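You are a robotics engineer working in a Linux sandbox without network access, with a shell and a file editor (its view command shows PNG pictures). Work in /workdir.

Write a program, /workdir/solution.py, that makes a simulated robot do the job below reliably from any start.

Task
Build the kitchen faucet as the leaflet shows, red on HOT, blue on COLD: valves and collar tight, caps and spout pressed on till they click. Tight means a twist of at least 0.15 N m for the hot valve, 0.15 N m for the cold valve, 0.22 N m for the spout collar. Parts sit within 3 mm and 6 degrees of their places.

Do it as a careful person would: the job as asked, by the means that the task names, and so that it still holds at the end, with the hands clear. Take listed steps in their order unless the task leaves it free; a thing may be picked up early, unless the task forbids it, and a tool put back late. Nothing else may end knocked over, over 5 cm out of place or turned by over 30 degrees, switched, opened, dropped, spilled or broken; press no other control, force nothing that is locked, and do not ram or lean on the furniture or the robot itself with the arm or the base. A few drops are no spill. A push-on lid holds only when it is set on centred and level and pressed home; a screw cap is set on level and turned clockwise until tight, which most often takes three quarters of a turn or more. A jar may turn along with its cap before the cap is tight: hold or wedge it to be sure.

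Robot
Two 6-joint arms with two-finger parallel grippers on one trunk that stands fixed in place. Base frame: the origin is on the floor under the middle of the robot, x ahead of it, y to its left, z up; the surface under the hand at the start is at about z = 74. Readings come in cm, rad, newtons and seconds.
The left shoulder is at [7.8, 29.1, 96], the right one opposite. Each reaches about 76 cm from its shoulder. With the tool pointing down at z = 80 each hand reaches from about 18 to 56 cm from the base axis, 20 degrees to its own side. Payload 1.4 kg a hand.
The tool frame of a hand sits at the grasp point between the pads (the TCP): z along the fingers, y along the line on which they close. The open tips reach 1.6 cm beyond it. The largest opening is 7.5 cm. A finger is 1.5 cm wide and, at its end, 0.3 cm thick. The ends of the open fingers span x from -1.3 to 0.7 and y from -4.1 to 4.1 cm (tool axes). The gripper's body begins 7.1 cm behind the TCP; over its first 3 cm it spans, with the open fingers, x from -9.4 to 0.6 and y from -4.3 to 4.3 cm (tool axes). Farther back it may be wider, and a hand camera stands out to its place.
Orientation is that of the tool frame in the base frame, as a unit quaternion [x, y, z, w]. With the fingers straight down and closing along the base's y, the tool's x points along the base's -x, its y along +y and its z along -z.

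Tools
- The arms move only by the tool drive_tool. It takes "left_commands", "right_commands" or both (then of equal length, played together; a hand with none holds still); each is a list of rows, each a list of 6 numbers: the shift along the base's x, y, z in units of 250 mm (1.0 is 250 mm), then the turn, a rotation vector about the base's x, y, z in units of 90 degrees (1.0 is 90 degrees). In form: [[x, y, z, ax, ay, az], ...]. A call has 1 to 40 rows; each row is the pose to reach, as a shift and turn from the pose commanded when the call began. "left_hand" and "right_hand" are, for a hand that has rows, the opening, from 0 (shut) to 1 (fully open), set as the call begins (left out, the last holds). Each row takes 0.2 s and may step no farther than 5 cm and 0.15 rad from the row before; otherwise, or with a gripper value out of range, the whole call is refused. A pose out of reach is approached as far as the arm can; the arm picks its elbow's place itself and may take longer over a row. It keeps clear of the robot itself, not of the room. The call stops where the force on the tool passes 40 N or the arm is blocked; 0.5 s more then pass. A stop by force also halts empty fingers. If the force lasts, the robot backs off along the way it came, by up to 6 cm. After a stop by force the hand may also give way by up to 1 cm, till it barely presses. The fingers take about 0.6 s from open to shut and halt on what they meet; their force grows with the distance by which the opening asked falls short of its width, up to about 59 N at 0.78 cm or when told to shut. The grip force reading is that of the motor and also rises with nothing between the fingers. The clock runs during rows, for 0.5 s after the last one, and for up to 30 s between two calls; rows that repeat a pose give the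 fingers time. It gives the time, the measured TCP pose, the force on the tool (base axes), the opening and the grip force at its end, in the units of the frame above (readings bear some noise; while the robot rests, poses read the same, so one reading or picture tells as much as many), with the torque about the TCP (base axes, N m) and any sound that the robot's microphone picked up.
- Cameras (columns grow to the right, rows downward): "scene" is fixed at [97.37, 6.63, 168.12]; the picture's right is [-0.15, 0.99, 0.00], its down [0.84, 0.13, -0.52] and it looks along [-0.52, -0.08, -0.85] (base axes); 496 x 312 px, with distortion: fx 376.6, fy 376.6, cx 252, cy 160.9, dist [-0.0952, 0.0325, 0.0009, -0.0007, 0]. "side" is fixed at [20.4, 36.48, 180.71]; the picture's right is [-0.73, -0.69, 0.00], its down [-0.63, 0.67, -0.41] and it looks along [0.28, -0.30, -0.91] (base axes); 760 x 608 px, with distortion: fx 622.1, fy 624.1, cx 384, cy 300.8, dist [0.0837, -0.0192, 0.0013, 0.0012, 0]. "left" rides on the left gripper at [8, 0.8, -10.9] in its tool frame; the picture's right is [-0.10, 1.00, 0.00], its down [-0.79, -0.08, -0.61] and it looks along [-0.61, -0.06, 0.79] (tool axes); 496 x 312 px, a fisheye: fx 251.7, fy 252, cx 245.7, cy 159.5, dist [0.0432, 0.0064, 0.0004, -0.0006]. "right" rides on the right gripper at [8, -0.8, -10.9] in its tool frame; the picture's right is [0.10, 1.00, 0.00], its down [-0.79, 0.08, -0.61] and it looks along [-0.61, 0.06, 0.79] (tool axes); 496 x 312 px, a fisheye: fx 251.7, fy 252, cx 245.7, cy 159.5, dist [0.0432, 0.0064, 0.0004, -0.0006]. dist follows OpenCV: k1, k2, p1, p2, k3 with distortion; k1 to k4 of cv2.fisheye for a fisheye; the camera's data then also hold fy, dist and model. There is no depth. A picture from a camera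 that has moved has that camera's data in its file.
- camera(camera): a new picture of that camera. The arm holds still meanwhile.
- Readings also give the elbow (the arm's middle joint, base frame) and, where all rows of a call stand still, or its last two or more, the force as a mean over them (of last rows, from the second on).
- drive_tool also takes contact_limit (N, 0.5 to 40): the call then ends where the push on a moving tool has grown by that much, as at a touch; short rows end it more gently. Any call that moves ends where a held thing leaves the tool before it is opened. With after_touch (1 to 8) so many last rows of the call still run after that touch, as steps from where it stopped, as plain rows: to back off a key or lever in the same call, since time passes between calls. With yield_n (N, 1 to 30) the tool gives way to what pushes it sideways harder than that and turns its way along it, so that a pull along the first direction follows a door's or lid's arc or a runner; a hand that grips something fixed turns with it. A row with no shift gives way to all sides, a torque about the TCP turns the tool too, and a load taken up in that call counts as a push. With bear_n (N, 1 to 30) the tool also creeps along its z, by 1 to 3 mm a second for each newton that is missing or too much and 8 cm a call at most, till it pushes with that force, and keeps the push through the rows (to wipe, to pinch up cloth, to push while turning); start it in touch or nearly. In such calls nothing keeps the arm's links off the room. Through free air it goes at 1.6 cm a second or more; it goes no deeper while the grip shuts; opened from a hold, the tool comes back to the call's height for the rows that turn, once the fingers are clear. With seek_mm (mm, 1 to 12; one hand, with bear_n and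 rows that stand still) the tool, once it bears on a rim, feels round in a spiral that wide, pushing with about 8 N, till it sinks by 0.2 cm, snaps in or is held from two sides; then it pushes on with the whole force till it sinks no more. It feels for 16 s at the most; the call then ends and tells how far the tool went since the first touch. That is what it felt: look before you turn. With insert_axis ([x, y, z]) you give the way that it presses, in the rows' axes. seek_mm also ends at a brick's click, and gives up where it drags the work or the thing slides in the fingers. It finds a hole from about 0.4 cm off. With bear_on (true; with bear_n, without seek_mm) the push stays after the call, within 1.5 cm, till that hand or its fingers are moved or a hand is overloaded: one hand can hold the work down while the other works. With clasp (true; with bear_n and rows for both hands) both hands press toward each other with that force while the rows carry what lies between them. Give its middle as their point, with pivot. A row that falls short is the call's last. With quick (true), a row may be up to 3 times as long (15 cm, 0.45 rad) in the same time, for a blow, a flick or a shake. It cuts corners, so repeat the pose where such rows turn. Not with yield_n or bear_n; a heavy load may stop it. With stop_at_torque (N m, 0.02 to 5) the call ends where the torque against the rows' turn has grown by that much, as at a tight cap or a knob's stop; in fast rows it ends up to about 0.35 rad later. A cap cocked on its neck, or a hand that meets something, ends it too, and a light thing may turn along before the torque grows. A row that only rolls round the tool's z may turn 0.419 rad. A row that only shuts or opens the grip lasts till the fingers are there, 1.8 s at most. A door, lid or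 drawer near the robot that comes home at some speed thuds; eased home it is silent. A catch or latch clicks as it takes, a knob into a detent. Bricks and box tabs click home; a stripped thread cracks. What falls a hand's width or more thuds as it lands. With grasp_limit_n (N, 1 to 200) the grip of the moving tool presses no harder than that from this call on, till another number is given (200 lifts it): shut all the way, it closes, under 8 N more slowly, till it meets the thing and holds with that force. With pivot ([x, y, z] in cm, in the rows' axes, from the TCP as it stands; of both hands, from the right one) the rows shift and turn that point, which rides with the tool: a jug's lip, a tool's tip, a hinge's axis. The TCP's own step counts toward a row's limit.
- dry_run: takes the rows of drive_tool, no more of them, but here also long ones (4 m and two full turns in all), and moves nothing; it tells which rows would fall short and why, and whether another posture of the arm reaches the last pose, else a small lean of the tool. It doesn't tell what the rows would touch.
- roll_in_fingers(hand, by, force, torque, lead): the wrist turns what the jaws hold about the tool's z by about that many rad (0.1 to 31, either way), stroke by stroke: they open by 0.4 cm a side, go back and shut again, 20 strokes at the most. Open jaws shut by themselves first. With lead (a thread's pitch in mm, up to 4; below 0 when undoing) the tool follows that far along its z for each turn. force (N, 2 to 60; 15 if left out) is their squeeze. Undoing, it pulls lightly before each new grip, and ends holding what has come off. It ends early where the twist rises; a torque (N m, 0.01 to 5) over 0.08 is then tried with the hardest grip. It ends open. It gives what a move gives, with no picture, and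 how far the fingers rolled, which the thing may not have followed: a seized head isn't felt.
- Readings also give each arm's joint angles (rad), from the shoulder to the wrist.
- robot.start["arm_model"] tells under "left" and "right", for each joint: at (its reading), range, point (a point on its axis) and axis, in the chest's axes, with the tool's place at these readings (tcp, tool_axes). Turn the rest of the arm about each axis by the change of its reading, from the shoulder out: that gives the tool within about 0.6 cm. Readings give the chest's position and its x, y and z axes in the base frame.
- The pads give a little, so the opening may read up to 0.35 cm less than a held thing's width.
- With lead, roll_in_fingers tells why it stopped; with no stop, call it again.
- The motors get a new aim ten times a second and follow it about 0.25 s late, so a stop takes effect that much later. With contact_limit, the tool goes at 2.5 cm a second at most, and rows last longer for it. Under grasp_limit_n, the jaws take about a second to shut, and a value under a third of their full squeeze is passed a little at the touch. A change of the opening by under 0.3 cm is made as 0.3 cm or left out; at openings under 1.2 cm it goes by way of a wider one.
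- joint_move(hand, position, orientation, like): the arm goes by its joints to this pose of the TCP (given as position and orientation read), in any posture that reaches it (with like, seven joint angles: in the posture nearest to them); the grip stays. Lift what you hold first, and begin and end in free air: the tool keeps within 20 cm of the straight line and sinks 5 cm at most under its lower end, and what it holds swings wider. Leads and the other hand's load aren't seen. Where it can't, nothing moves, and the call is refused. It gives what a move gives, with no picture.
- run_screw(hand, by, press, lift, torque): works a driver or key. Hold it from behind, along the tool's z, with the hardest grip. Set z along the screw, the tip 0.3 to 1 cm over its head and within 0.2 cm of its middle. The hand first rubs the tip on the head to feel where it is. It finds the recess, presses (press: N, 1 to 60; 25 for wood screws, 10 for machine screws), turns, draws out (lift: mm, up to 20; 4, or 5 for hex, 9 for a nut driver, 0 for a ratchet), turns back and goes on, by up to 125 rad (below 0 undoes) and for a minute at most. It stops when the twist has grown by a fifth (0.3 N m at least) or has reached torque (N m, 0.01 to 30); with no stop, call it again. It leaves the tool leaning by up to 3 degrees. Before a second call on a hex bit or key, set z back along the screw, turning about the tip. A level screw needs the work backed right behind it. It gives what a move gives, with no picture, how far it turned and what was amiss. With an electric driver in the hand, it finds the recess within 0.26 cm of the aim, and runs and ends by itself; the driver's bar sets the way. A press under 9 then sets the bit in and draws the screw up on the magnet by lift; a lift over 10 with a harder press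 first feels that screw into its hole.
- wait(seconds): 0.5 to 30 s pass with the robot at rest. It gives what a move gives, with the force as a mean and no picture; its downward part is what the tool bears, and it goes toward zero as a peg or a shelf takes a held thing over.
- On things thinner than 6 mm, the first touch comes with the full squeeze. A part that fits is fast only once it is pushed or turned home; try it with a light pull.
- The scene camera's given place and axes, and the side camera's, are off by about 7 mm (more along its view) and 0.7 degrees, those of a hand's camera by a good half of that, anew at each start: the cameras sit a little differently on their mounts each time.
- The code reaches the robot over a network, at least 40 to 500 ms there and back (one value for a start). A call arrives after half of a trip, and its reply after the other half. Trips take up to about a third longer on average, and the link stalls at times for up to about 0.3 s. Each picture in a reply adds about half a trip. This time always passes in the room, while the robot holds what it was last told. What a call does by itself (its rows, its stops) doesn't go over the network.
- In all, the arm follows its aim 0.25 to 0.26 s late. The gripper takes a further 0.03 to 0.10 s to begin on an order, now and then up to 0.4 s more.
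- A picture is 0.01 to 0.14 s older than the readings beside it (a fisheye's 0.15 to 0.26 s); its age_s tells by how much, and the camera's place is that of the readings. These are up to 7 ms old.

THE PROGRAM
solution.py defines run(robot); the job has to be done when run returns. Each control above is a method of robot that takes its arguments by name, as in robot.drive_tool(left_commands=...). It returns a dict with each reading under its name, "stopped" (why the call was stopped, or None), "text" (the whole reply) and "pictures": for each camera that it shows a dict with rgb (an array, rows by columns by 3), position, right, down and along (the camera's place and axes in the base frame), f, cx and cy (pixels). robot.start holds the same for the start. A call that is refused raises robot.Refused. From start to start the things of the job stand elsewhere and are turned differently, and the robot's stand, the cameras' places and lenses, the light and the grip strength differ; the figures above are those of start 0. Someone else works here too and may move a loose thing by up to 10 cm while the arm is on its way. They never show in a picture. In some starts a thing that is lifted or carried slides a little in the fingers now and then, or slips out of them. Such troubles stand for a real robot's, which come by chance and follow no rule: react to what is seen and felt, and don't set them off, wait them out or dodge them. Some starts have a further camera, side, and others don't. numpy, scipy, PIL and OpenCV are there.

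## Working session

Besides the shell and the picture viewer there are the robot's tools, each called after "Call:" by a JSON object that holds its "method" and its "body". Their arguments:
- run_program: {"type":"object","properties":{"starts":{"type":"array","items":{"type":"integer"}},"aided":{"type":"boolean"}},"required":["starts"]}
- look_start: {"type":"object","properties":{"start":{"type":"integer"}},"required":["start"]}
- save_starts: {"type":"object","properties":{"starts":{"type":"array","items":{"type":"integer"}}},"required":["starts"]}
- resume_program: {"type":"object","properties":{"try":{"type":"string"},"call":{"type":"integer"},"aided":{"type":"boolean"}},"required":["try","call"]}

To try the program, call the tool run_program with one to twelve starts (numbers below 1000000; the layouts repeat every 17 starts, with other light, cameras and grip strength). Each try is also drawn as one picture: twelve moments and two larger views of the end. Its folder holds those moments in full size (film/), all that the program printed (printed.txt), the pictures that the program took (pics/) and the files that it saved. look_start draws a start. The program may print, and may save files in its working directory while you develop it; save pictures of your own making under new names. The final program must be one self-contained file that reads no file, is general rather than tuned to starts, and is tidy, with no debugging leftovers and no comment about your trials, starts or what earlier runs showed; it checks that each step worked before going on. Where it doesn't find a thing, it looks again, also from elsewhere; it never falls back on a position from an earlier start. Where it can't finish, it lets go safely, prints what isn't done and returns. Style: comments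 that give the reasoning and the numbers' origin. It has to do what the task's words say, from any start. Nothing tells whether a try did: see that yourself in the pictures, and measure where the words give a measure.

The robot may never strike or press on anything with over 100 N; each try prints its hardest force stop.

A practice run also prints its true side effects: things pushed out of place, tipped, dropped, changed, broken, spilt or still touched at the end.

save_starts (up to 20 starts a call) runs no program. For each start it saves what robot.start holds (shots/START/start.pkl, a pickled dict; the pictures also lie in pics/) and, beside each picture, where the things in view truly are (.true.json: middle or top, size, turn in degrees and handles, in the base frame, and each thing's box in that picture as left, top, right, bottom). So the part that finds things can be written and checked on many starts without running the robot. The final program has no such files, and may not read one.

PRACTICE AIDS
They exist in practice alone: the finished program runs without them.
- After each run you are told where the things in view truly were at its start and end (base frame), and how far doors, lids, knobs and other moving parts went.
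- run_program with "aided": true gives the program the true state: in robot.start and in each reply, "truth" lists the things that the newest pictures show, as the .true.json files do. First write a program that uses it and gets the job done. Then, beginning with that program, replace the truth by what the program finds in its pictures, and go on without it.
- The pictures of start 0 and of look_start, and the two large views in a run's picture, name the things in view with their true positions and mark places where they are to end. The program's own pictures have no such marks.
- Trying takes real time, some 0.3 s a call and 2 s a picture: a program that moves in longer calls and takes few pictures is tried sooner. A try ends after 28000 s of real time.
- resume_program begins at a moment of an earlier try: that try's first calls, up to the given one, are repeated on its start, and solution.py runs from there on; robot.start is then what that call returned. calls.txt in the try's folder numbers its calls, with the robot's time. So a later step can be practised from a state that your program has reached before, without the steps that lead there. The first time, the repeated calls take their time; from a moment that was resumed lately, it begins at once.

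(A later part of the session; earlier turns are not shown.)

Call:
{"method": "run_program", "body": {"starts": [2,8,36,53,70,87,25,42,59,76], "aided": true}}

```text
start 2: the program ran to its end; ended at 324 s after 160 calls; force stops 0; side effects: none; picture: runs/038_start2/film.png
truly, at the start (base frame, cm): jumper washer middle [32.2, 22.0, 75.4], turned -146.0 degrees; valve shroud middle [26.3, 26.6, 76.6], turned -107.0 degrees; cross handle middle [28.0, -5.8, 74.8], turned -90.0 degrees; jumper washer middle [50.6, 3.6, 75.4], turned -127.0 degrees; valve shroud middle [20.5, -4.6, 76.6], turned -111.0 degrees; cross handle middle [26.3, -17.6, 74.8], turned 41.0 degrees; spout seal middle [48.7, -22.4, 74.2], turned 147.0 degrees; hot valve middle [18.4, 14.5, 75.3], turned -132.0 degrees; hot index cap middle [28.4, 2.9, 74.8], turned -91.0 degrees; cold valve middle [47.8, 12.0, 75.3], turned -61.0 degrees; cold index cap middle [21.4, 2.5, 74.8], turned 34.0 degrees; spout collar middle [24.7, -28.2, 75.7], turned -165.0 degrees; swan neck spout middle [41.6, -39.0, 83.5], turned -95.0 degrees; valve board middle [41.5, 24.0, 75.2], turned -90.0 degrees; spout board middle [41.0, -36.0, 75.6], turned -95.0 degrees; faucet leaflet middle [65.6, 2.7, 87.3], turned -88.0 degrees
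truly, at the end (base frame, cm): jumper washer middle [25.3, -46.7, 75.4], turned -86.0 degrees; valve shroud middle [26.3, 26.6, 76.6], turned -107.0 degrees; cross handle middle [28.0, -5.8, 74.8], turned -90.0 degrees; jumper washer middle [50.6, 3.6, 75.4], turned -127.0 degrees; valve shroud middle [20.5, -4.6, 76.6], turned -111.0 degrees; cross handle middle [26.3, -17.6, 74.8], turned 41.0 degrees; spout seal middle [48.3, -21.2, 74.2], turned 166.0 degrees; hot valve middle [18.4, 14.5, 75.3], turned -132.0 degrees; hot index cap middle [56.8, -45.4, 74.8], turned -121.0 degrees; cold valve middle [47.8, 12.0, 75.3], turned -61.0 degrees; cold index cap middle [21.4, 2.5, 74.8], turned 34.0 degrees; spout collar middle [24.7, -28.2, 75.7], turned -165.0 degrees; swan neck spout middle [41.6, -39.0, 83.5], turned -95.0 degrees; spout board middle [41.0, -36.0, 75.6], turned -95.0 degrees; valve board middle [41.5, 24.0, 75.2], turned -90.0 degrees

start 8: the program ran to its end; ended at 364 s after 221 calls; force stops 0; side effects: none; picture: runs/038_start8/film.png
truly, at the start (base frame, cm): jumper washer middle [18.7, 13.6, 75.4], turned -109.0 degrees; valve shroud middle [24.8, 47.0, 76.6], turned 26.0 degrees; cross handle middle [25.3, -31.0, 74.8], turned -173.0 degrees; jumper washer middle [23.4, 30.3, 75.4], turned -149.0 degrees; valve shroud middle [25.1, 18.7, 76.6], turned 65.0 degrees; cross handle middle [21.3, -9.8, 74.8], turned -75.0 degrees; spout seal middle [25.7, -7.0, 74.2], turned -61.0 degrees; hot valve middle [49.5, 36.1, 75.3], turned -97.0 degrees; hot index cap middle [24.4, 1.5, 74.8], turned 110.0 degrees; cold valve middle [42.0, 44.6, 75.3], turned 12.0 degrees; cold index cap middle [21.1, 39.2,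 74.8], turned -131.0 degrees; spout collar middle [30.3, 8.2, 75.7], turned -168.0 degrees; swan neck spout middle [47.4, -27.2, 83.5], turned -91.0 degrees; valve board middle [41.5, 34.0, 75.2], turned -90.0 degrees; spout board middle [46.6, -24.2, 75.6], turned -91.0 degrees; faucet leaflet middle [65.2, 18.0, 87.3], turned -93.0 degrees
truly, at the end (base frame, cm): jumper washer middle [18.7, 13.6, 75.4], turned -109.0 degrees; valve shroud middle [24.8, 47.0, 76.6], turned 26.0 degrees; cross handle middle [25.3, -31.0, 74.8], turned -173.0 degrees; jumper washer middle [23.4, 30.3, 75.4], turned -149.0 degrees; valve shroud middle [25.1, 18.7, 76.6], turned 65.0 degrees; cross handle middle [25.6, -6.5, 74.8], turned -61.0 degrees; spout seal middle [33.1, -36.8, 74.2], turned -119.0 degrees; hot valve middle [49.5, 36.1, 75.3], turned -97.0 degrees; hot index cap middle [24.4, 1.5, 74.8], turned 110.0 degrees; cold valve middle [42.0, 44.6, 75.3], turned 12.0 degrees; cold index cap middle [21.1, 39.2, 74.8], turned -131.0 degrees; spout collar middle [30.3, 8.2, 75.7], turned -168.0 degrees; swan neck spout middle [47.4, -27.2, 83.5], turned -91.0 degrees; valve board middle [41.5, 34.0, 75.2], turned -90.0 degrees; spout board middle [46.6, -24.2, 75.6], turned -91.0 degrees
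Setback: stopped in row 21 (right hand): the held thing left the tool; the commanded pose

start 36: the program ran to its end; ended at 386 s after 218 calls; force stops 0; side effects: none; picture: runs/038_start36/film.png
truly, at the start (base frame, cm): jumper washer middle [32.2, 22.0, 75.4], turned -146.0 degrees; valve shroud middle [26.3, 26.6, 76.6], turned -107.0 degrees; cross handle middle [28.0, -5.8, 74.8], turned -90.0 degrees; jumper washer middle [50.6, 3.6, 75.4], turned -127.0 degrees; valve shroud middle [20.5, -4.6, 76.6], turned -111.0 degrees; cross handle middle [26.3, -17.6, 74.8], turned 41.0 degrees; spout seal middle [48.7, -22.4, 74.2], turned 147.0 degrees; hot valve middle [18.4, 14.5, 75.3], turned -132.0 degrees; hot index cap middle [28.4, 2.9, 74.8], turned -91.0 degrees; cold valve middle [47.8, 12.0, 75.3], turned -61.0 degrees; cold index cap middle [21.4, 2.5, 74.8], turned 34.0 degrees; spout collar middle [24.7, -28.2, 75.7], turned -165.0 degrees; swan neck spout middle [41.6, -39.0, 83.5], turned -95.0 degrees; valve board middle [41.5, 24.0, 75.2], turned -90.0 degrees; spout board middle [41.0, -36.0, 75.6], turned -95.0 degrees; faucet leaflet middle [65.6, 2.7, 87.3], turned -88.0 degrees
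truly, at the end (base frame, cm): jumper washer middle [28.4, 22.0, 75.4], turned -120.0 degrees; valve shroud middle [16.8, 26.6, 76.6], turned -75.0 degrees; cross handle middle [28.0, -5.8, 74.8], turned -90.0 degrees; jumper washer middle [50.6, 3.6, 75.4], turned -127.0 degrees; valve shroud middle [26.8, 11.5, 76.6], turned -171.0 degrees; cross handle middle [26.3, -17.6, 74.8], turned 41.0 degrees; spout seal middle [25.3, -46.9, 74.2], turned -135.0 degrees; hot valve middle [18.4, 14.5, 75.3], turned -132.0 degrees; hot index cap middle [28.4, 2.9, 74.8], turned -91.0 degrees; cold valve middle [47.8, 12.0, 75.3], turned -61.0 degrees; cold index cap middle [21.4, 2.5, 74.8], turned 34.0 degrees; spout collar middle [24.7, -28.2, 75.7], turned -165.0 degrees; swan neck spout middle [41.6, -39.0, 83.5], turned -95.0 degrees; spout board middle [41.0, -36.0, 75.6], turned -95.0 degrees; valve board middle [41.5, 24.0, 75.2], turned -90.0 degrees

start 53: the program ran to its end; ended at 421 s after 244 calls; force stops 0; side effects: none; picture: runs/038_start53/film.png
truly, at the start (base frame, cm): jumper washer middle [32.2, 22.0, 75.4], turned -146.0 degrees; valve shroud middle [26.3, 26.6, 76.6], turned -107.0 degrees; cross handle middle [28.0, -5.8, 74.8], turned -90.0 degrees; jumper washer middle [50.6, 3.6, 75.4], turned -127.0 degrees; valve shroud middle [20.5, -4.6, 76.6], turned -111.0 degrees; cross handle middle [26.3, -17.6, 74.8], turned 41.0 degrees; spout seal middle [48.7, -22.4, 74.2], turned 147.0 degrees; hot valve middle [18.4, 14.5, 75.3], turned -132.0 degrees; hot index cap middle [28.4, 2.9, 74.8], turned -91.0 degrees; cold valve middle [47.8, 12.0, 75.3], turned -61.0 degrees; cold index cap middle [21.4, 2.5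, 74.8], turned 34.0 degrees; spout collar middle [24.7, -28.2, 75.7], turned -165.0 degrees; swan neck spout middle [41.6, -39.0, 83.5], turned -95.0 degrees; valve board middle [41.5, 24.0, 75.2], turned -90.0 degrees; spout board middle [41.0, -36.0, 75.6], turned -95.0 degrees; faucet leaflet middle [65.6, 2.7, 87.3], turned -88.0 degrees
truly, at the end (base frame, cm): jumper washer middle [25.4, 9.9, 75.4], turned -154.0 degrees; valve shroud middle [26.3, 26.6, 76.6], turned -107.0 degrees; cross handle middle [28.0, -5.8, 74.8], turned -90.0 degrees; jumper washer middle [50.6, 3.6, 75.4], turned -127.0 degrees; valve shroud middle [20.5, -4.6, 76.6], turned -111.0 degrees; cross handle middle [26.3, -17.6, 74.8], turned 41.0 degrees; spout seal middle [16.0, -24.9, 74.2], turned -134.0 degrees; hot valve middle [18.4, 14.5, 75.3], turned -132.0 degrees; hot index cap middle [25.2, -46.6, 74.8], turned 157.0 degrees; cold valve middle [47.8, 12.0, 75.3], turned -61.0 degrees; cold index cap middle [21.4, 2.5, 74.8], turned 34.0 degrees; spout collar middle [22.6, -28.1, 75.7], turned 128.0 degrees; swan neck spout middle [41.6, -39.0, 83.5], turned -95.0 degrees; spout board middle [41.0, -36.0, 75.6], turned -95.0 degrees; valve board middle [41.5, 24.0, 75.2], turned -90.0 degrees
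Setback: a pose was out of reach
Setback: the seal is out of reach
Setback: the seal isn't where it was

start 70: the program ran to its end; ended at 392 s after 178 calls; force stops 0; side effects: none; picture: runs/038_start70/film.png
truly, at the start (base frame, cm): jumper washer middle [32.2, 22.0, 75.4], turned -146.0 degrees; valve shroud middle [26.3, 26.6, 76.6], turned -107.0 degrees; cross handle middle [28.0, -5.8, 74.8], turned -90.0 degrees; jumper washer middle [50.6, 3.6, 75.4], turned -127.0 degrees; valve shroud middle [20.5, -4.6, 76.6], turned -111.0 degrees; cross handle middle [26.3, -17.6, 74.8], turned 41.0 degrees; spout seal middle [48.7, -22.4, 74.2], turned 147.0 degrees; hot valve middle [18.4, 14.5, 75.3], turned -132.0 degrees; hot index cap middle [28.4, 2.9, 74.8], turned -91.0 degrees; cold valve middle [47.8, 12.0, 75.3], turned -61.0 degrees; cold index cap middle [21.4, 2.5, 74.8], turned 34.0 degrees; spout collar middle [24.7, -28.2, 75.7], turned -165.0 degrees; swan neck spout middle [41.6, -39.0, 83.5], turned -95.0 degrees; valve board middle [41.5, 24.0, 75.2], turned -90.0 degrees; spout board middle [41.0, -36.0, 75.6], turned -95.0 degrees; faucet leaflet middle [65.6, 2.7, 87.3], turned -88.0 degrees
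truly, at the end (base frame, cm): jumper washer middle [32.2, 22.0, 75.4], turned -146.0 degrees; valve shroud middle [30.5, 30.2, 76.6], turned -107.0 degrees; cross handle middle [32.7, 36.9, 74.8], turned 178.0 degrees; jumper washer middle [50.6, 3.6, 75.4], turned -127.0 degrees; valve shroud middle [20.5, -4.6, 76.6], turned -111.0 degrees; cross handle middle [26.2, -17.8, 74.8], turned 41.0 degrees; spout seal middle [25.2, -46.7, 74.2], turned -137.0 degrees; hot valve middle [18.4, 14.5, 75.3], turned -132.0 degrees; hot index cap middle [28.4, 2.9, 74.8], turned -91.0 degrees; cold valve middle [47.8, 12.0, 75.3], turned -61.0 degrees; cold index cap middle [21.4, 2.5, 74.8], turned 34.0 degrees; spout collar middle [24.7, -28.2, 75.7], turned -165.0 degrees; swan neck spout middle [41.6, -39.0, 83.5], turned -95.0 degrees; spout board middle [41.0, -36.0, 75.6], turned -95.0 degrees; valve board middle [41.5, 24.0, 75.2], turned -90.0 degrees

start 87: the program ran to its end; ended at 430 s after 213 calls; force stops 0; side effects: none; picture: runs/038_start87/film.png
truly, at the start (base frame, cm): jumper washer middle [32.2, 22.0, 75.4], turned -146.0 degrees; valve shroud middle [26.3, 26.6, 76.6], turned -107.0 degrees; cross handle middle [28.0, -5.8, 74.8], turned -90.0 degrees; jumper washer middle [50.6, 3.6, 75.4], turned -127.0 degrees; valve shroud middle [20.5, -4.6, 76.6], turned -111.0 degrees; cross handle middle [26.3, -17.6, 74.8], turned 41.0 degrees; spout seal middle [48.7, -22.4, 74.2], turned 147.0 degrees; hot valve middle [18.4, 14.5, 75.3], turned -132.0 degrees; hot index cap middle [28.4, 2.9, 74.8], turned -91.0 degrees; cold valve middle [47.8, 12.0, 75.3], turned -61.0 degrees; cold index cap middle [21.4, 2.5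, 74.8], turned 34.0 degrees; spout collar middle [24.7, -28.2, 75.7], turned -165.0 degrees; swan neck spout middle [41.6, -39.0, 83.5], turned -95.0 degrees; valve board middle [41.5, 24.0, 75.2], turned -90.0 degrees; spout board middle [41.0, -36.0, 75.6], turned -95.0 degrees; faucet leaflet middle [65.6, 2.7, 87.3], turned -88.0 degrees
truly, at the end (base frame, cm): jumper washer middle [33.8, 16.1, 75.4], turned -172.0 degrees; valve shroud middle [17.7, 26.8, 76.6], turned -82.0 degrees; cross handle middle [28.0, -5.8, 74.8], turned -90.0 degrees; jumper washer middle [50.6, 3.6, 75.4], turned -127.0 degrees; valve shroud middle [25.4, 9.9, 76.6], turned -151.0 degrees; cross handle middle [26.3, -17.6, 74.8], turned 41.0 degrees; spout seal middle [49.5, -22.8, 74.2], turned 141.0 degrees; hot valve middle [18.4, 14.5, 75.3], turned -132.0 degrees; hot index cap middle [28.4, 2.9, 74.8], turned -91.0 degrees; cold valve middle [47.8, 12.0, 75.3], turned -61.0 degrees; cold index cap middle [21.4, 2.5, 74.8], turned 34.0 degrees; spout collar middle [22.1, -11.0, 76.4], turned -16.0 degrees; swan neck spout middle [41.6, -39.0, 83.5], turned -95.0 degrees; spout board middle [41.0, -36.0, 75.6], turned -95.0 degrees; valve board middle [41.5, 24.0, 75.2], turned -90.0 degrees

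start 25: the program ran to its end; ended at 497 s after 230 calls; force stops 1, the hardest at 40 N; side effects: none; picture: runs/038_start25/film.png
truly, at the start (base frame, cm): jumper washer middle [18.7, 13.6, 75.4], turned -109.0 degrees; valve shroud middle [24.8, 47.0, 76.6], turned 26.0 degrees; cross handle middle [25.3, -31.0, 74.8], turned -173.0 degrees; jumper washer middle [23.4, 30.3, 75.4], turned -149.0 degrees; valve shroud middle [25.1, 18.7, 76.6], turned 65.0 degrees; cross handle middle [21.3, -9.8, 74.8], turned -75.0 degrees; spout seal middle [25.7, -7.0, 74.2], turned -61.0 degrees; hot valve middle [49.5, 36.1, 75.3], turned -97.0 degrees; hot index cap middle [24.4, 1.5, 74.8], turned 110.0 degrees; cold valve middle [42.0, 44.6, 75.3], turned 12.0 degrees; cold index cap middle [21.1, 39.2, 74.8], turned -131.0 degrees; spout collar middle [30.3, 8.2, 75.7], turned -168.0 degrees; swan neck spout middle [47.4, -27.2, 83.5], turned -91.0 degrees; valve board middle [41.5, 34.0, 75.2], turned -90.0 degrees; spout board middle [46.6, -24.2, 75.6], turned -91.0 degrees; faucet leaflet middle [65.2, 18.0, 87.3], turned -93.0 degrees
truly, at the end (base frame, cm): jumper washer middle [30.1, 27.4, 75.4], turned -106.0 degrees; valve shroud middle [30.2, 37.8, 76.6], turned 62.0 degrees; cross handle middle [25.3, -31.0, 74.8], turned -173.0 degrees; jumper washer middle [19.0, -20.2, 75.4], turned -118.0 degrees; valve shroud middle [25.1, 18.7, 76.6], turned 65.0 degrees; cross handle middle [21.3, -9.8, 74.8], turned -75.0 degrees; spout seal middle [33.2, -37.0, 74.2], turned -134.0 degrees; hot valve middle [49.5, 36.1, 75.3], turned -97.0 degrees; hot index cap middle [24.4, 1.5, 74.8], turned 110.0 degrees; cold valve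 middle [42.0, 44.6, 75.3], turned 12.0 degrees; cold index cap middle [21.1, 39.2, 74.8], turned -131.0 degrees; spout collar middle [30.3, 8.2, 75.7], turned -168.0 degrees; swan neck spout middle [47.4, -27.2, 83.5], turned -91.0 degrees; valve board middle [41.5, 34.0, 75.2], turned -90.0 degrees; spout board middle [46.6, -24.2, 75.6], turned -91.0 degrees

start 42: the program ran to its end; ended at 481 s after 301 calls; force stops 0; side effects: none; picture: runs/038_start42/film.png
truly, at the start (base frame, cm): jumper washer middle [18.7, 13.6, 75.4], turned -109.0 degrees; valve shroud middle [24.8, 47.0, 76.6], turned 26.0 degrees; cross handle middle [25.3, -31.0, 74.8], turned -173.0 degrees; jumper washer middle [23.4, 30.3, 75.4], turned -149.0 degrees; valve shroud middle [25.1, 18.7, 76.6], turned 65.0 degrees; cross handle middle [21.3, -9.8, 74.8], turned -75.0 degrees; spout seal middle [25.7, -7.0, 74.2], turned -61.0 degrees; hot valve middle [49.5, 36.1, 75.3], turned -97.0 degrees; hot index cap middle [24.4, 1.5, 74.8], turned 110.0 degrees; cold valve middle [42.0, 44.6, 75.3], turned 12.0 degrees; cold index cap middle [21.1, 39.2, 74.8], turned -131.0 degrees; spout collar middle [30.3, 8.2, 75.7], turned -168.0 degrees; swan neck spout middle [47.4, -27.2, 83.5], turned -91.0 degrees; valve board middle [41.5, 34.0, 75.2], turned -90.0 degrees; spout board middle [46.6, -24.2, 75.6], turned -91.0 degrees; faucet leaflet middle [65.2, 18.0, 87.3], turned -93.0 degrees
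truly, at the end (base frame, cm): jumper washer middle [25.5, 12.6, 75.4], turned -130.0 degrees; valve shroud middle [24.8, 47.0, 76.6], turned 26.0 degrees; cross handle middle [25.3, -31.0, 74.8], turned -173.0 degrees; jumper washer middle [19.1, -14.4, 75.4], turned -128.0 degrees; valve shroud middle [25.1, 18.7, 76.6], turned 65.0 degrees; cross handle middle [25.3, -7.2, 74.8], turned 0.0 degrees; spout seal middle [33.3, -37.0, 74.2], turned -119.0 degrees; hot valve middle [49.5, 36.1, 75.3], turned -97.0 degrees; hot index cap middle [16.9, -23.5, 74.8], turned 63.0 degrees; cold valve middle [42.0, 44.6, 75.3], turned 12.0 degrees; cold index cap middle [21.1, 39.2, 74.8], turned -131.0 degrees; spout collar middle [30.3, 8.2, 75.7], turned -168.0 degrees; swan neck spout middle [47.4, -27.2, 83.5], turned -91.0 degrees; valve board middle [41.5, 34.0, 75.2], turned -90.0 degrees; spout board middle [46.6, -24.2, 75.6], turned -91.0 degrees
Setback: the hot cap isn't where it was

start 59: the program ran to its end; ended at 452 s after 242 calls; force stops 0; side effects: none; picture: runs/038_start59/film.png
truly, at the start (base frame, cm): jumper washer middle [18.7, 13.6, 75.4], turned -109.0 degrees; valve shroud middle [24.8, 47.0, 76.6], turned 26.0 degrees; cross handle middle [25.3, -31.0, 74.8], turned -173.0 degrees; jumper washer middle [23.4, 30.3, 75.4], turned -149.0 degrees; valve shroud middle [25.1, 18.7, 76.6], turned 65.0 degrees; cross handle middle [21.3, -9.8, 74.8], turned -75.0 degrees; spout seal middle [25.7, -7.0, 74.2], turned -61.0 degrees; hot valve middle [49.5, 36.1, 75.3], turned -97.0 degrees; hot index cap middle [24.4, 1.5, 74.8], turned 110.0 degrees; cold valve middle [42.0, 44.6, 75.3], turned 12.0 degrees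; cold index cap middle [21.1, 39.2, 74.8], turned -131.0 degrees; spout collar middle [30.3, 8.2, 75.7], turned -168.0 degrees; swan neck spout middle [47.4, -27.2, 83.5], turned -91.0 degrees; valve board middle [41.5, 34.0, 75.2], turned -90.0 degrees; spout board middle [46.6, -24.2, 75.6], turned -91.0 degrees; faucet leaflet middle [65.2, 18.0, 87.3], turned -93.0 degrees
truly, at the end (base frame, cm): jumper washer middle [18.7, 13.6, 75.4], turned -109.0 degrees; valve shroud middle [25.4, -0.9, 76.6], turned 61.0 degrees; cross handle middle [25.3, -31.0, 74.8], turned -173.0 degrees; jumper washer middle [23.4, 30.3, 75.4], turned -149.0 degrees; valve shroud middle [25.1, 18.7, 76.6], turned 65.0 degrees; cross handle middle [21.3, -9.8, 74.8], turned -75.0 degrees; spout seal middle [33.3, -37.0, 74.2], turned -136.0 degrees; hot valve middle [49.5, 36.1, 75.3], turned -97.0 degrees; hot index cap middle [28.3, -8.9, 74.8], turned -57.0 degrees; cold valve middle [42.0, 44.6, 75.3], turned 12.0 degrees; cold index cap middle [21.1, 39.2, 74.8], turned -131.0 degrees; spout collar middle [30.3, 8.2, 75.7], turned -168.0 degrees; swan neck spout middle [47.4, -27.2, 83.5], turned -91.0 degrees; valve board middle [41.5, 34.0, 75.2], turned -90.0 degrees; spout board middle [46.6, -24.2, 75.6], turned -91.0 degrees

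start 76: the program ran to its end; ended at 424 s after 209 calls; force stops 0; side effects: none; picture: runs/038_start76/film.png
truly, at the start (base frame, cm): jumper washer middle [18.7, 13.6, 75.4], turned -109.0 degrees; valve shroud middle [24.8, 47.0, 76.6], turned 26.0 degrees; cross handle middle [25.3, -31.0, 74.8], turned -173.0 degrees; jumper washer middle [23.4, 30.3, 75.4], turned -149.0 degrees; valve shroud middle [25.1, 18.7, 76.6], turned 65.0 degrees; cross handle middle [21.3, -9.8, 74.8], turned -75.0 degrees; spout seal middle [25.7, -7.0, 74.2], turned -61.0 degrees; hot valve middle [49.5, 36.1, 75.3], turned -97.0 degrees; hot index cap middle [24.4, 1.5, 74.8], turned 110.0 degrees; cold valve middle [42.0, 44.6, 75.3], turned 12.0 degrees; cold index cap middle [21.1, 39.2, 74.8], turned -131.0 degrees; spout collar middle [30.3, 8.2, 75.7], turned -168.0 degrees; swan neck spout middle [47.4, -27.2, 83.5], turned -91.0 degrees; valve board middle [41.5, 34.0, 75.2], turned -90.0 degrees; spout board middle [46.6, -24.2, 75.6], turned -91.0 degrees; faucet leaflet middle [65.2, 18.0, 87.3], turned -93.0 degrees
truly, at the end (base frame, cm): jumper washer middle [18.7, 13.6, 75.4], turned -109.0 degrees; valve shroud middle [24.8, 47.0, 76.6], turned 26.0 degrees; cross handle middle [25.3, -31.0, 74.8], turned -173.0 degrees; jumper washer middle [23.4, 30.3, 75.4], turned -149.0 degrees; valve shroud middle [25.1, 18.7, 76.6], turned 65.0 degrees; cross handle middle [30.3, 25.4, 74.8], turned -2.0 degrees; spout seal middle [33.1, -36.9, 74.2], turned -136.0 degrees; hot valve middle [49.5, 36.1, 75.3], turned -97.0 degrees; hot index cap middle [24.4, 1.5, 74.8], turned 110.0 degrees; cold valve middle [42.0, 44.6, 75.3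], turned 12.0 degrees; cold index cap middle [21.1, 39.2, 74.8], turned -131.0 degrees; spout collar middle [30.3, 8.2, 75.7], turned -168.0 degrees; swan neck spout middle [47.4, -27.2, 83.5], turned -91.0 degrees; valve board middle [41.5, 34.0, 75.2], turned -90.0 degrees; spout board middle [46.6, -24.2, 75.6], turned -91.0 degrees
Setback: the fingers met something on their way to the handle
Setback: the fingers met something on their way to the handle
```

```bash
cd /workdir; for s in 2 53 25 76 42; do echo "=== $s"; grep -v "inspect pic\|sink" runs/038_start$s/log.txt | cut -c1-190 | head -48; done
```

```text
=== 2
[0 0s] STEP seal
[0 0s]    next_move seal right grip 1 cost 0.3 risk 0.1 tilt 0>10 from [ 49.25 -22.08  74.21] rest None
[7 13s]    next_move seal right grip 1 cost 0.4 risk 0.2 tilt 7>13 from [ 49.36 -22.05  74.17] rest None
[7 13s] dev lay seal right grip 4 cost 18.8 rest [ 18.23 -22.    74.  ] tilt 23 23
[22 35s]    take SETBACK the fingers didn't catch the seal
[22 35s] dev FAIL the fingers didn't catch the seal
[22 35s] STEP hot valve
[22 35s]    next_move hot valve left grip 1 cost 7.1 risk 1.6 tilt 30>15 from [18.53 14.84 75.52] rest (array([43.77, 37.28, 75.3 ]), np.False_)
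[29 56s]    next_move hot valve left grip 1 cost 7.5 risk 2.0 tilt 30>15 from [18.69 14.64 75.33] rest (array([43.77, 37.28, 75.3 ]), np.False_)
[29 56s] dev: no way to lay it there 3
[29 56s] STEP hot washer
[29 56s]    next_move washer left grip 0 cost 0.0 risk 0.0 tilt 8>8 from [32.3  22.27 75.55] rest None
[35 76s]    next_move washer left grip 0 cost 0.0 risk 0.0 tilt 7>8 from [32.5  22.32 75.44] rest None
[43 94s] dev lay washer right grip 0 cost -1.0 rest [ 16.72 -13.72  74.  ] tilt 23 30
[51 114s]    take pic 10 0.65/84 0.57/86 0.39/85 width 0.47 force 57.2 hold [-0.89  0.    2.76]
[53 127s]    ! None right hand out of reach, approached as far as the arm can: row 16 (row 16: the arm would meet the robot's body; short by 0.5 cm and 0.0 rad)
[54 128s]    set_down SETBACK a pose was out of reach
[54 128s] dev FAIL a pose was out of reach
[68 160s]    set_down ok
[68 160s]    lay_aside ok
[78 174s]    search pic 13 for ['washer'] near [ 26.12 -46.77  75.49] {'reach': np.float64(11.577973383805949)} found [('washer', 0.9, [26.0, -46.8, 75.5])] truth [('jumper washer', [25.3, -
[78 174s] STEP hot cap
[78 174s]    next_move hot cap left grip 0 cost 0.0 risk 0.0 tilt 8>8 from [28.66  3.31 74.85] rest None
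[85 191s]    next_move hot cap left grip 0 cost 0.0 risk 0.0 tilt 7>8 from [28.86  3.13 74.82] rest None
[92 210s] dev lay hot cap right grip 0 cost -3.2 rest [ 18.93 -13.01  74.  ] tilt 30 30
[102 232s]    take pic 18 0.77/51 0.78/52 0.88/48 width 1.83 force 56.9 hold [-0.83 -0.    1.83]
[116 251s]    set_down ok
[116 251s]    next_move hot cap right grip 0 cost 3.7 risk 1.4 tilt 30>30 from [ 18.83 -12.95  74.7 ] rest (array([ 57.69, -45.07,  74.  ]), np.True_)
[123 262s]    next_move hot cap right grip 0 cost 3.6 risk 1.3 tilt 30>30 from [ 19.07 -12.84  74.71] rest (array([ 57.69, -45.07,  74.  ]), np.True_)
[133 278s]    take pic 21 0.90/23 0.79/48 0.85/47 width 1.83 force 56.9 hold [-0.65  0.    1.88]
[152 307s]    set_down ok
[159 319s] dev OK hot cap [([56.8, -45.4, 74.8], 0)]
[160 324s] END cpu 35 MB 206 pics 23
=== 53
[0 0s] STEP seal
[0 0s]    next_move seal right grip 1 cost 0.3 risk 0.1 tilt 0>10 from [ 49.21 -21.99  74.21] rest None
[7 12s]    next_move seal right grip 1 cost 0.4 risk 0.2 tilt 7>13 from [ 49.33 -22.02  74.16] rest None
[7 12s] dev lay seal right grip 4 cost 19.7 rest [ 17.67 -22.99  74.  ] tilt 23 23
[20 30s]    take pic 3 0.78/115 0.78/114 0.80/102 width 1.46 force 52.2 hold [-0.43 -0.    1.93]
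[33 57s]    set_down ok
[33 57s]    next_move seal right grip 4 cost 15.2 risk 10.9 tilt 23>23 from [ 17.45 -23.06  74.2 ] rest (array([ 26.21, -46.81,  74.  ]), np.True_)
[40 65s]    next_move seal right grip 4 cost 28.5 risk 24.2 tilt 23>23 from [ 17.08 -23.22  74.2 ] rest (array([ 26.21, -46.81,  74.  ]), np.True_)
[40 65s]    shove seal most 21.2 False pic 5 from [ 17.08 -23.22  74.2 ] by [0. 0. 0.]
[40 65s]    shove seal most 21.2 False pic 5 from [ 17.08 -23.22  74.2 ] by [0. 0. 0.]
[40 65s]    shove seal most 21.2 False pic 5 from [ 17.08 -23.22  74.2 ] by [0. 0. 0.]
[51 82s]    ! stopped in row 5 (right hand): the held thing left the tool; the commanded pose is now the measured one
[54 86s]    ! None right hand out of reach, approached as far as the arm can: row 2 (row 2: the arm would meet the robot's body; short by 0.6 cm and 0.0 rad)
[54 86s]    take SETBACK a pose was out of reach
[54 86s] >> Setback: a pose was out of reach
[54 86s]    next_move seal right grip 4 cost 30.9 risk 26.5 tilt 23>23 from [ 17.08 -23.22  74.2 ] rest (array([ 26.21, -46.81,  74.  ]), np.True_)
[61 94s]    next_move seal right grip 4 cost 37.3 risk 32.6 tilt 30>30 from [ 16.55 -24.78  74.2 ] rest (array([ 49.97, -21.08,  74.  ]), np.True_)
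[61 94s]    shove seal most 29.6 False pic 8 from [ 16.55 -24.78  74.2 ] by [0. 0. 0.]
[61 94s]    shove seal most 29.6 False pic 8 from [ 16.55 -24.78  74.2 ] by [0. 0. 0.]
[61 94s]    shove seal most 29.6 False pic 8 from [ 16.55 -24.78  74.2 ] by [0. 0. 0.]
[61 94s] >> Setback: the seal is out of reach
[82 125s]    search pic 15 for ['seal'] near [ 16.55 -24.78  74.2 ] {'reach': np.float64(11.652271164185825)} found [('seal', 1.07, [16.4, -24.9, 74.2])] truth [('spout seal', [16.0, -24.9, 
[82 125s]    next_move seal right grip 4 cost 40.1 risk 35.5 tilt 30>30 from [ 16.44 -24.9   74.2 ] rest (array([ 49.99, -22.58,  74.  ]), np.True_)
[91 139s]    inspect SETBACK the seal isn't where it was
[91 139s] >> Setback: the seal isn't where it was
[91 139s] dev FAIL it went wrong too often
[112 165s]    search pic 25 for ['seal'] near [ 16.44 -24.9   74.2 ] {'reach': np.float64(11.652271164185825)} found [('seal', 1.11, [16.4, -24.8, 74.2])] truth [('spout seal', [16.0, -24.9,
[112 165s] STEP hot cap
[112 165s]    next_move hot cap left grip 0 cost 0.0 risk 0.0 tilt 8>8 from [28.62  3.32 74.81] rest None
[119 180s]    next_move hot cap left grip 0 cost 0.0 risk 0.0 tilt 7>8 from [28.75  3.11 74.86] rest None
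[126 197s] dev lay hot cap right grip 0 cost 26.6 rest [ 16.53 -11.65  74.  ] tilt 23 30
[135 212s]    take pic 30 0.85/51 0.83/41 0.87/47 width 1.82 force 57.1 hold [-0.4   0.    1.95]
[137 228s]    ! None right hand out of reach, approached as far as the arm can: row 27 (row 27: the arm would meet the robot's body; short by 0.9 cm and 0.017 rad)
[138 229s]    set_down SETBACK a pose was out of reach
[138 229s] dev FAIL a pose was out of reach
[150 254s]    set_down ok
[150 254s]    lay_aside ok
[160 267s]    search pic 33 for ['hot cap'] near [ 26.06 -46.67  74.86] {'reach': np.float64(11.077032961426898)} found [('hot cap', 1.0, [25.9, -46.7, 74.8])] truth [('hot index cap', [25.2
[160 267s] STEP hot washer
[160 267s]    next_move washer left grip 0 cost 0.0 risk 0.0 tilt 7>8 from [32.25 22.34 75.45] rest None
[167 281s]    next_move washer left grip 0 cost 0.0 risk 0.0 tilt 7>8 from [32.39 22.22 75.42] rest None
[167 281s] dev lay washer left grip 0 cost -6.9 rest [ 17.49 -13.34  74.  ] tilt 30 30
[174 294s]    take pic 36 0.57/89 0.64/86 0.42/78 width 0.45 force 56.9 hold [-1.11 -0.    2.55]
[175 302s]    ! None left hand out of reach, approached as far as the arm can: row 35 (row 35: the arm would meet the robot's body; short by 0.8 cm and 0.0 rad)
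[186 314s]    set_down ok
[186 314s]    next_move washer right grip 0 cost 2.0 risk 0.3 tilt 30>30 from [ 17.53 -13.35  75.4 ] rest (array([ 49.99, -22.58,  74.  ]), np.True_)
[193 332s]    next_move washer left grip 0 cost 2.2 risk 1.1 tilt 15>15 from [ 17.69 -13.3   75.42] rest None
[201 351s]    next_move washer left grip 0 cost 2.4 risk 1.4 tilt 15>15 from [ 17.52 -13.37  75.43] rest None
=== 25
[0 0s] STEP seal
[0 0s]    next_move seal left grip 1 cost 0.1 risk 0.0 tilt 7>13 from [25.46 -6.96 74.37] rest None
[7 15s]    next_move seal left grip 1 cost 0.1 risk 0.0 tilt 7>13 from [25.52 -7.23 74.46] rest None
[14 36s] dev lay seal right grip 4 cost 6.6 rest [ 17.88 -21.07  74.  ] tilt 15 30
[26 59s]    take pic 5 0.78/114 0.84/114 0.82/122 width 1.45 force 58.8 hold [-0.31 -0.    1.82]
[40 92s]    set_down ok
[40 92s]    next_move seal right grip 4 cost 8.7 risk 4.0 tilt 30>30 from [ 17.58 -21.04  74.2 ] rest (array([ 32.97, -36.72,  74.  ]), np.True_)
[47 113s]    next_move seal right grip 4 cost 8.7 risk 4.0 tilt 30>30 from [ 17.37 -21.15  74.2 ] rest (array([ 32.97, -36.72,  74.  ]), np.True_)
[58 132s]    ! stopped in row 1 (right hand): the force on the tool passed its limit at 40 N (the readings are from after the stop); the commanded pose is now the measured one
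[59 134s]    take pic 8 0.80/75 0.71/65 0.67/83 width 1.45 force 59.3 hold [-1.   0.   1.9]
[72 163s]    set_down ok
[79 178s] dev OK seal [([33.2, -37.0, 74.2], 0)]
[79 178s] STEP hot washer
[79 178s]    next_move washer left grip 0 cost 0.6 risk 0.3 tilt 8>8 from [22.7  30.69 75.48] rest None
[86 194s]    next_move washer left grip 0 cost 0.7 risk 0.4 tilt 7>8 from [22.59 30.66 75.47] rest None
[86 194s] dev lay washer left grip 0 cost -7.9 rest [ 18.77 -20.51  74.  ] tilt 30 30
[93 212s]    take pic 13 0.49/91 0.56/58 0.45/78 width 0.46 force 58.5 hold [-1.1   0.    2.76]
[104 237s]    set_down ok
[104 237s]    next_move washer left grip 0 cost 2.0 risk 1.0 tilt 15>15 from [18.13 13.9  75.51] rest None
[111 255s]    next_move washer left grip 0 cost 2.0 risk 1.0 tilt 15>15 from [18.13 13.85 75.49] rest None
[119 269s]    take pic 16 0.50/58 0.51/46 width 0.46 force 59.0 hold [-0.51  0.    2.81]
[133 293s]    set_down ok
[133 293s]    lay_aside ok
[149 315s]    search pic 21 for ['washer'] near [29.43 27.8  75.25] {'reach': np.float64(11.577973383805949)} found [('washer', 0.97, [28.9, 27.9, 75.3])] truth [('jumper washer', [30.1, 27.
[149 315s] dev OK washer [([30.1, 27.4, 75.4], 0), ([19.0, -20.2, 75.4], 0)]
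[149 315s] STEP hot handle
[149 315s]    next_move handle right grip 0 cost 9.5 risk 6.3 tilt 30>23 from [20.99 -9.79 74.95] rest (array([25.23, -6.79, 74.  ]), np.True_)
[156 333s]    next_move handle right grip 0 cost 8.8 risk 5.7 tilt 30>23 from [21.03 -9.66 74.87] rest (array([25.23, -6.79, 74.  ]), np.True_)
[163 358s] dev lay handle left grip 0 cost 16.1 rest [17.1  -4.22 74.  ] tilt 30 30
[169 370s]    approach FAILED [0.62 0.11 0.65]
[170 372s]    take SETBACK the fingers met something on their way to the handle
[170 372s] dev FAIL the fingers met something on their way to the handle
[170 372s] STEP hot shroud
[170 372s]    next_move shroud left grip 0 cost 0.2 risk 0.1 tilt 0>0 from [23.62 47.45 76.63] rest None
[176 388s]    next_move shroud left grip 0 cost 0.2 risk 0.1 tilt 0>0 from [23.61 47.44 76.73] rest None
[176 388s] dev lay shroud left grip 0 cost -5.3 rest [18.2  26.16 74.  ] tilt 23 23
[185 409s]    take pic 29 0.62/181 0.51/161 0.65/149 width 4.05 force 58.1 hold [-0.87  0.    2.75]
[197 430s]    set_down ok
[197 430s]    next_move shroud left grip 0 cost 2.6 risk 1.1 tilt 23>23 from [17.87 26.24 76.6 ] rest (array([29.36, 38.25, 74.  ]), np.True_)
[204 440s]    next_move shroud left grip 0 cost 9.8 risk 8.2 tilt 23>23 from [17.69 26.39 76.7 ] rest (array([29.36, 38.25, 74.  ]), np.True_)
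[204 440s]    shove shroud most 5.2 False pic 31 from [17.69 26.39 76.7 ] by [0. 0. 0.]
[204 440s]    shove shroud most 5.2 False pic 31 from [17.69 26.39 76.7 ] by [0. 0. 0.]
[204 440s]    shove shroud most 5.2 False pic 31 from [17.69 26.39 76.7 ] by [0. 0. 0.]
[211 461s]    take pic 32 0.70/90 0.70/90 0.71/97 width 4.03 force 58.4 hold [-0.92 -0.    2.73]
[222 479s]    set_down ok
[229 491s] dev OK shroud [([30.2, 37.8, 76.6], 0), ([25.1, 18.7, 76.6], 0)]
[230 497s] END cpu 39 MB 206 pics 34
=== 76
[0 0s] STEP seal
[0 0s]    next_move seal left grip 1 cost 0.1 risk 0.0 tilt 7>13 from [25.38 -7.09 74.4 ] rest None
[7 15s]    next_move seal left grip 1 cost 0.1 risk 0.0 tilt 7>13 from [25.5  -7.25 74.41] rest None
[14 34s] dev lay seal right grip 4 cost 6.7 rest [ 18.3  -23.63  74.  ] tilt 15 30
[25 53s]    take pic 5 0.82/114 0.66/93 0.80/117 width 1.46 force 59.1 hold [-0.34 -0.    2.  ]
[39 84s]    set_down ok
[39 84s]    next_move seal right grip 4 cost 8.7 risk 4.1 tilt 30>30 from [ 18.05 -23.71  74.2 ] rest (array([ 32.86, -36.82,  74.  ]), np.True_)
[46 94s]    next_move seal right grip 4 cost 8.7 risk 4.1 tilt 30>30 from [ 17.9  -23.7   74.15] rest (array([ 32.86, -36.82,  74.  ]), np.True_)
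[59 115s]    take pic 8 0.70/91 0.67/91 0.65/103 width 1.46 force 58.3 hold [-0.91  0.    2.  ]
[74 143s]    set_down ok
[81 153s] dev OK seal [([33.1, -36.9, 74.2], 0)]
[81 153s] STEP collar
[81 153s]    next_move collar right grip 0 cost 2.8 risk 0.8 tilt 45>37 from [29.78  8.41 75.73] rest (array([ 28.19, -11.35,  74.  ]), np.True_)
[88 170s]    next_move collar left grip 0 cost 2.7 risk 1.1 tilt 30>60 from [29.94  8.42 75.85] rest None
[95 189s]    next_move collar left grip 0 cost 2.8 risk 1.2 tilt 30>60 from [29.82  8.25 75.87] rest None
[95 189s] dev: no way to lay it there 3
[95 189s] STEP hot shroud
[95 189s]    next_move shroud left grip 0 cost 0.2 risk 0.1 tilt 0>0 from [23.67 47.57 76.6 ] rest None
[101 205s]    next_move shroud left grip 0 cost 0.2 risk 0.1 tilt 0>0 from [23.73 47.36 76.75] rest None
[101 205s] dev: no way to lay it there 3
[101 205s] STEP hot handle
[101 205s]    next_move handle right grip 0 cost 8.3 risk 5.1 tilt 30>23 from [20.94 -9.97 74.96] rest (array([25.16, -6.87, 74.  ]), np.True_)
[108 224s]    next_move handle right grip 0 cost 8.7 risk 5.5 tilt 30>23 from [20.94 -9.72 74.9 ] rest (array([25.16, -6.87, 74.  ]), np.True_)
[108 224s] dev lay handle right grip 0 cost 8.7 rest [17.64 -3.95 74.  ] tilt 30 30
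[117 243s]    take pic 19 0.41/219 0.35/148 0.45/254 width 5.92 force 58.6 hold [-0.67 -0.    1.66]
[129 259s]    set_down ok
[129 259s]    next_move handle left grip 0 cost 8.1 risk 5.0 tilt 30>30 from [17.58 -3.9  74.8 ] rest (array([29.44, 26.16, 74.  ]), np.True_)
[136 280s]    next_move handle left grip 0 cost 7.8 risk 4.7 tilt 30>30 from [17.44 -4.22 74.88] rest (array([29.44, 26.16, 74.  ]), np.True_)
[147 297s]    approach FAILED [0.08 0.06 0.48]
[148 298s]    take SETBACK the fingers met something on their way to the handle
[148 298s] >> Setback: the fingers met something on their way to the handle
[148 298s]    next_move handle left grip 0 cost 10.8 risk 7.7 tilt 30>30 from [17.44 -4.22 74.88] rest (array([29.44, 26.16, 74.  ]), np.True_)
[154 312s]    next_move handle left grip 0 cost 10.6 risk 7.5 tilt 30>30 from [17.37 -4.16 74.95] rest (array([29.44, 26.16, 74.  ]), np.True_)
[154 312s]    shove handle most 4.5 False pic 24 from [17.37 -4.16 74.95] by [0. 0. 0.]
[154 312s]    shove handle most 4.5 False pic 24 from [17.37 -4.16 74.95] by [0. 0. 0.]
[154 312s]    shove handle most 4.5 False pic 24 from [17.37 -4.16 74.95] by [0. 0. 0.]
[165 336s]    approach FAILED [ 0.25 -0.08  0.51]
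[166 338s]    take SETBACK the fingers met something on their way to the handle
[166 338s] >> Setback: the fingers met something on their way to the handle
[166 338s]    next_move handle left grip 0 cost 13.6 risk 10.5 tilt 30>30 from [17.37 -4.16 74.95] rest (array([29.44, 26.16, 74.  ]), np.True_)
[172 350s]    next_move handle left grip 0 cost 13.6 risk 10.5 tilt 30>30 from [17.33 -4.17 74.99] rest (array([29.44, 26.16, 74.  ]), np.True_)
[172 350s]    shove handle most 7.5 False pic 27 from [17.33 -4.17 74.99] by [0. 0. 0.]
[172 350s]    shove handle most 7.5 False pic 27 from [17.33 -4.17 74.99] by [0. 0. 0.]
[172 350s]    shove handle most 7.5 False pic 27 from [17.33 -4.17 74.99] by [0. 0. 0.]
[185 378s]    take pic 28 0.42/144 0.35/169 0.52/188 width 5.89 force 59.4 hold [-1.4   0.    1.37]
[202 408s]    set_down ok
[208 420s] dev OK handle [([25.3, -31.0, 74.8], 0), ([30.3, 25.4, 74.8], 0)]
[209 424s] END cpu 50 MB 154 pics 30
=== 42
[0 0s] STEP seal
[0 0s]    next_move seal left grip 1 cost 0.2 risk 0.0 tilt 7>13 from [25.44 -6.99 74.34] rest None
[7 13s]    next_move seal left grip 1 cost 0.2 risk 0.0 tilt 0>10 from [25.48 -7.31 74.27] rest None
[14 29s] dev lay seal right grip 4 cost 6.8 rest [ 18.24 -22.73  74.  ] tilt 15 30
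[25 45s]    take pic 5 0.75/115 0.78/93 0.80/112 width 1.44 force 58.8 hold [-0.32  0.    1.99]
[39 72s]    set_down ok
[39 72s]    next_move seal right grip 4 cost 8.7 risk 4.0 tilt 30>30 from [ 17.83 -22.83  74.2 ] rest (array([ 32.93, -36.79,  74.  ]), np.True_)
[46 81s]    next_move seal right grip 4 cost 9.3 risk 4.6 tilt 30>30 from [ 17.28 -23.01  74.2 ] rest (array([ 32.93, -36.79,  74.  ]), np.True_)
[58 98s]    take pic 8 0.59/65 0.64/61 0.76/63 width 1.5 force 58.6 hold [-0.82  0.    1.87]
[71 117s]    set_down ok
[78 129s] dev OK seal [([33.3, -37.0, 74.2], 0)]
[78 129s] STEP hot handle
[78 129s]    next_move handle right grip 0 cost 8.4 risk 5.2 tilt 30>23 from [20.96 -9.85 74.93] rest (array([25.18, -6.85, 74.  ]), np.True_)
[84 142s]    next_move handle right grip 0 cost 13.5 risk 10.4 tilt 30>23 from [21.04 -9.6  74.8 ] rest (array([25.18, -6.85, 74.  ]), np.True_)
[84 142s] dev lay handle right grip 0 cost 12.8 rest [18.51 -6.3  74.  ] tilt 30 30
[96 162s]    take pic 13 0.48/223 0.39/151 0.54/244 width 5.92 force 59.1 hold [-0.98  0.    1.63]
[109 176s]    set_down ok
[109 176s]    next_move handle right grip 0 cost 8.0 risk 4.9 tilt 30>23 from [18.77 -6.31 74.8 ] rest (array([25.18, -6.85, 74.  ]), np.True_)
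[115 190s]    next_move handle right grip 0 cost 7.6 risk 4.4 tilt 30>23 from [18.39 -6.51 74.88] rest (array([25.18, -6.85, 74.  ]), np.True_)
[127 205s]    take pic 16 0.49/134 0.50/180 0.52/193 width 5.92 force 59.0 hold [-1.    0.    1.52]
[138 219s]    set_down ok
[144 231s] dev OK handle [([25.3, -31.0, 74.8], 0), ([25.3, -7.2, 74.8], 0)]
[144 231s] STEP hot washer
[144 231s]    next_move washer left grip 0 cost 0.6 risk 0.3 tilt 8>8 from [22.65 30.63 75.44] rest None
[151 244s]    next_move washer left grip 0 cost 0.9 risk 0.6 tilt 8>8 from [22.43 30.52 75.4 ] rest None
[151 244s] dev lay washer left grip 0 cost -8.0 rest [ 18.63 -14.9   74.  ] tilt 23 23
[158 257s]    take pic 21 0.42/86 0.47/88 0.44/80 width 0.49 force 58.7 hold [-0.95  0.    2.82]
[171 278s]    set_down ok
[171 278s]    next_move washer left grip 0 cost 2.0 risk 1.0 tilt 15>15 from [18.12 13.8  75.51] rest None
[178 291s]    next_move washer left grip 0 cost 2.2 risk 1.2 tilt 15>15 from [18.05 13.74 75.4 ] rest None
[185 301s]    take pic 24 0.47/58 0.74/27 width 0.45 force 58.4 hold [-0.64  0.    2.99]
[197 314s]    set_down ok
[197 314s]    lay_aside ok
[213 333s]    search pic 29 for ['washer'] near [24.94 12.63 75.39] {'reach': np.float64(11.577973383805949)} found [('washer', 0.81, [25.0, 12.8, 75.4])] truth [('jumper washer', [25.5, 12.
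[213 333s] dev OK washer [([25.5, 12.6, 75.4], 0), ([19.1, -14.4, 75.4], 0)]
[213 333s] STEP hot cap
[213 333s]    next_move hot cap left grip 0 cost 0.0 risk 0.0 tilt 7>8 from [23.84  1.6  74.78] rest None
[219 344s]    next_move hot cap left grip 0 cost 0.0 risk 0.0 tilt 7>8 from [23.95  1.46 74.83] rest None
[226 362s] dev lay hot cap right grip 0 cost -4.6 rest [ 17.4  -23.09  74.  ] tilt 15 30
[235 376s]    take pic 34 0.76/50 0.79/41 0.81/48 width 1.85 force 59.1 hold [-0.14 -0.    2.  ]
[249 403s]    set_down ok
[249 403s]    next_move hot cap right grip 0 cost 3.9 risk 1.9 tilt 30>23 from [ 17.12 -23.16  74.7 ] rest (array([ 28.27, -17.33,  74.  ]), np.True_)
[259 413s]    inspect SETBACK the hot cap isn't where it was
[259 413s] >> Setback: the hot cap isn't where it was
[280 440s]    search pic 44 for ['hot cap'] near [ 17.12 -23.16  74.7 ] {'reach': np.float64(11.077032961426898)} found [] truth [('hot index cap', [16.9, -23.5, 74.8], 0)]
[300 475s]    search_faucet pic 50 for ['hot cap'] found [] truth [('hot index cap', [16.9, -23.5, 74.8], 0)]
[300 475s] dev FAIL dev: too many searches
[301 481s] END cpu 43 MB 286 pics 50
```

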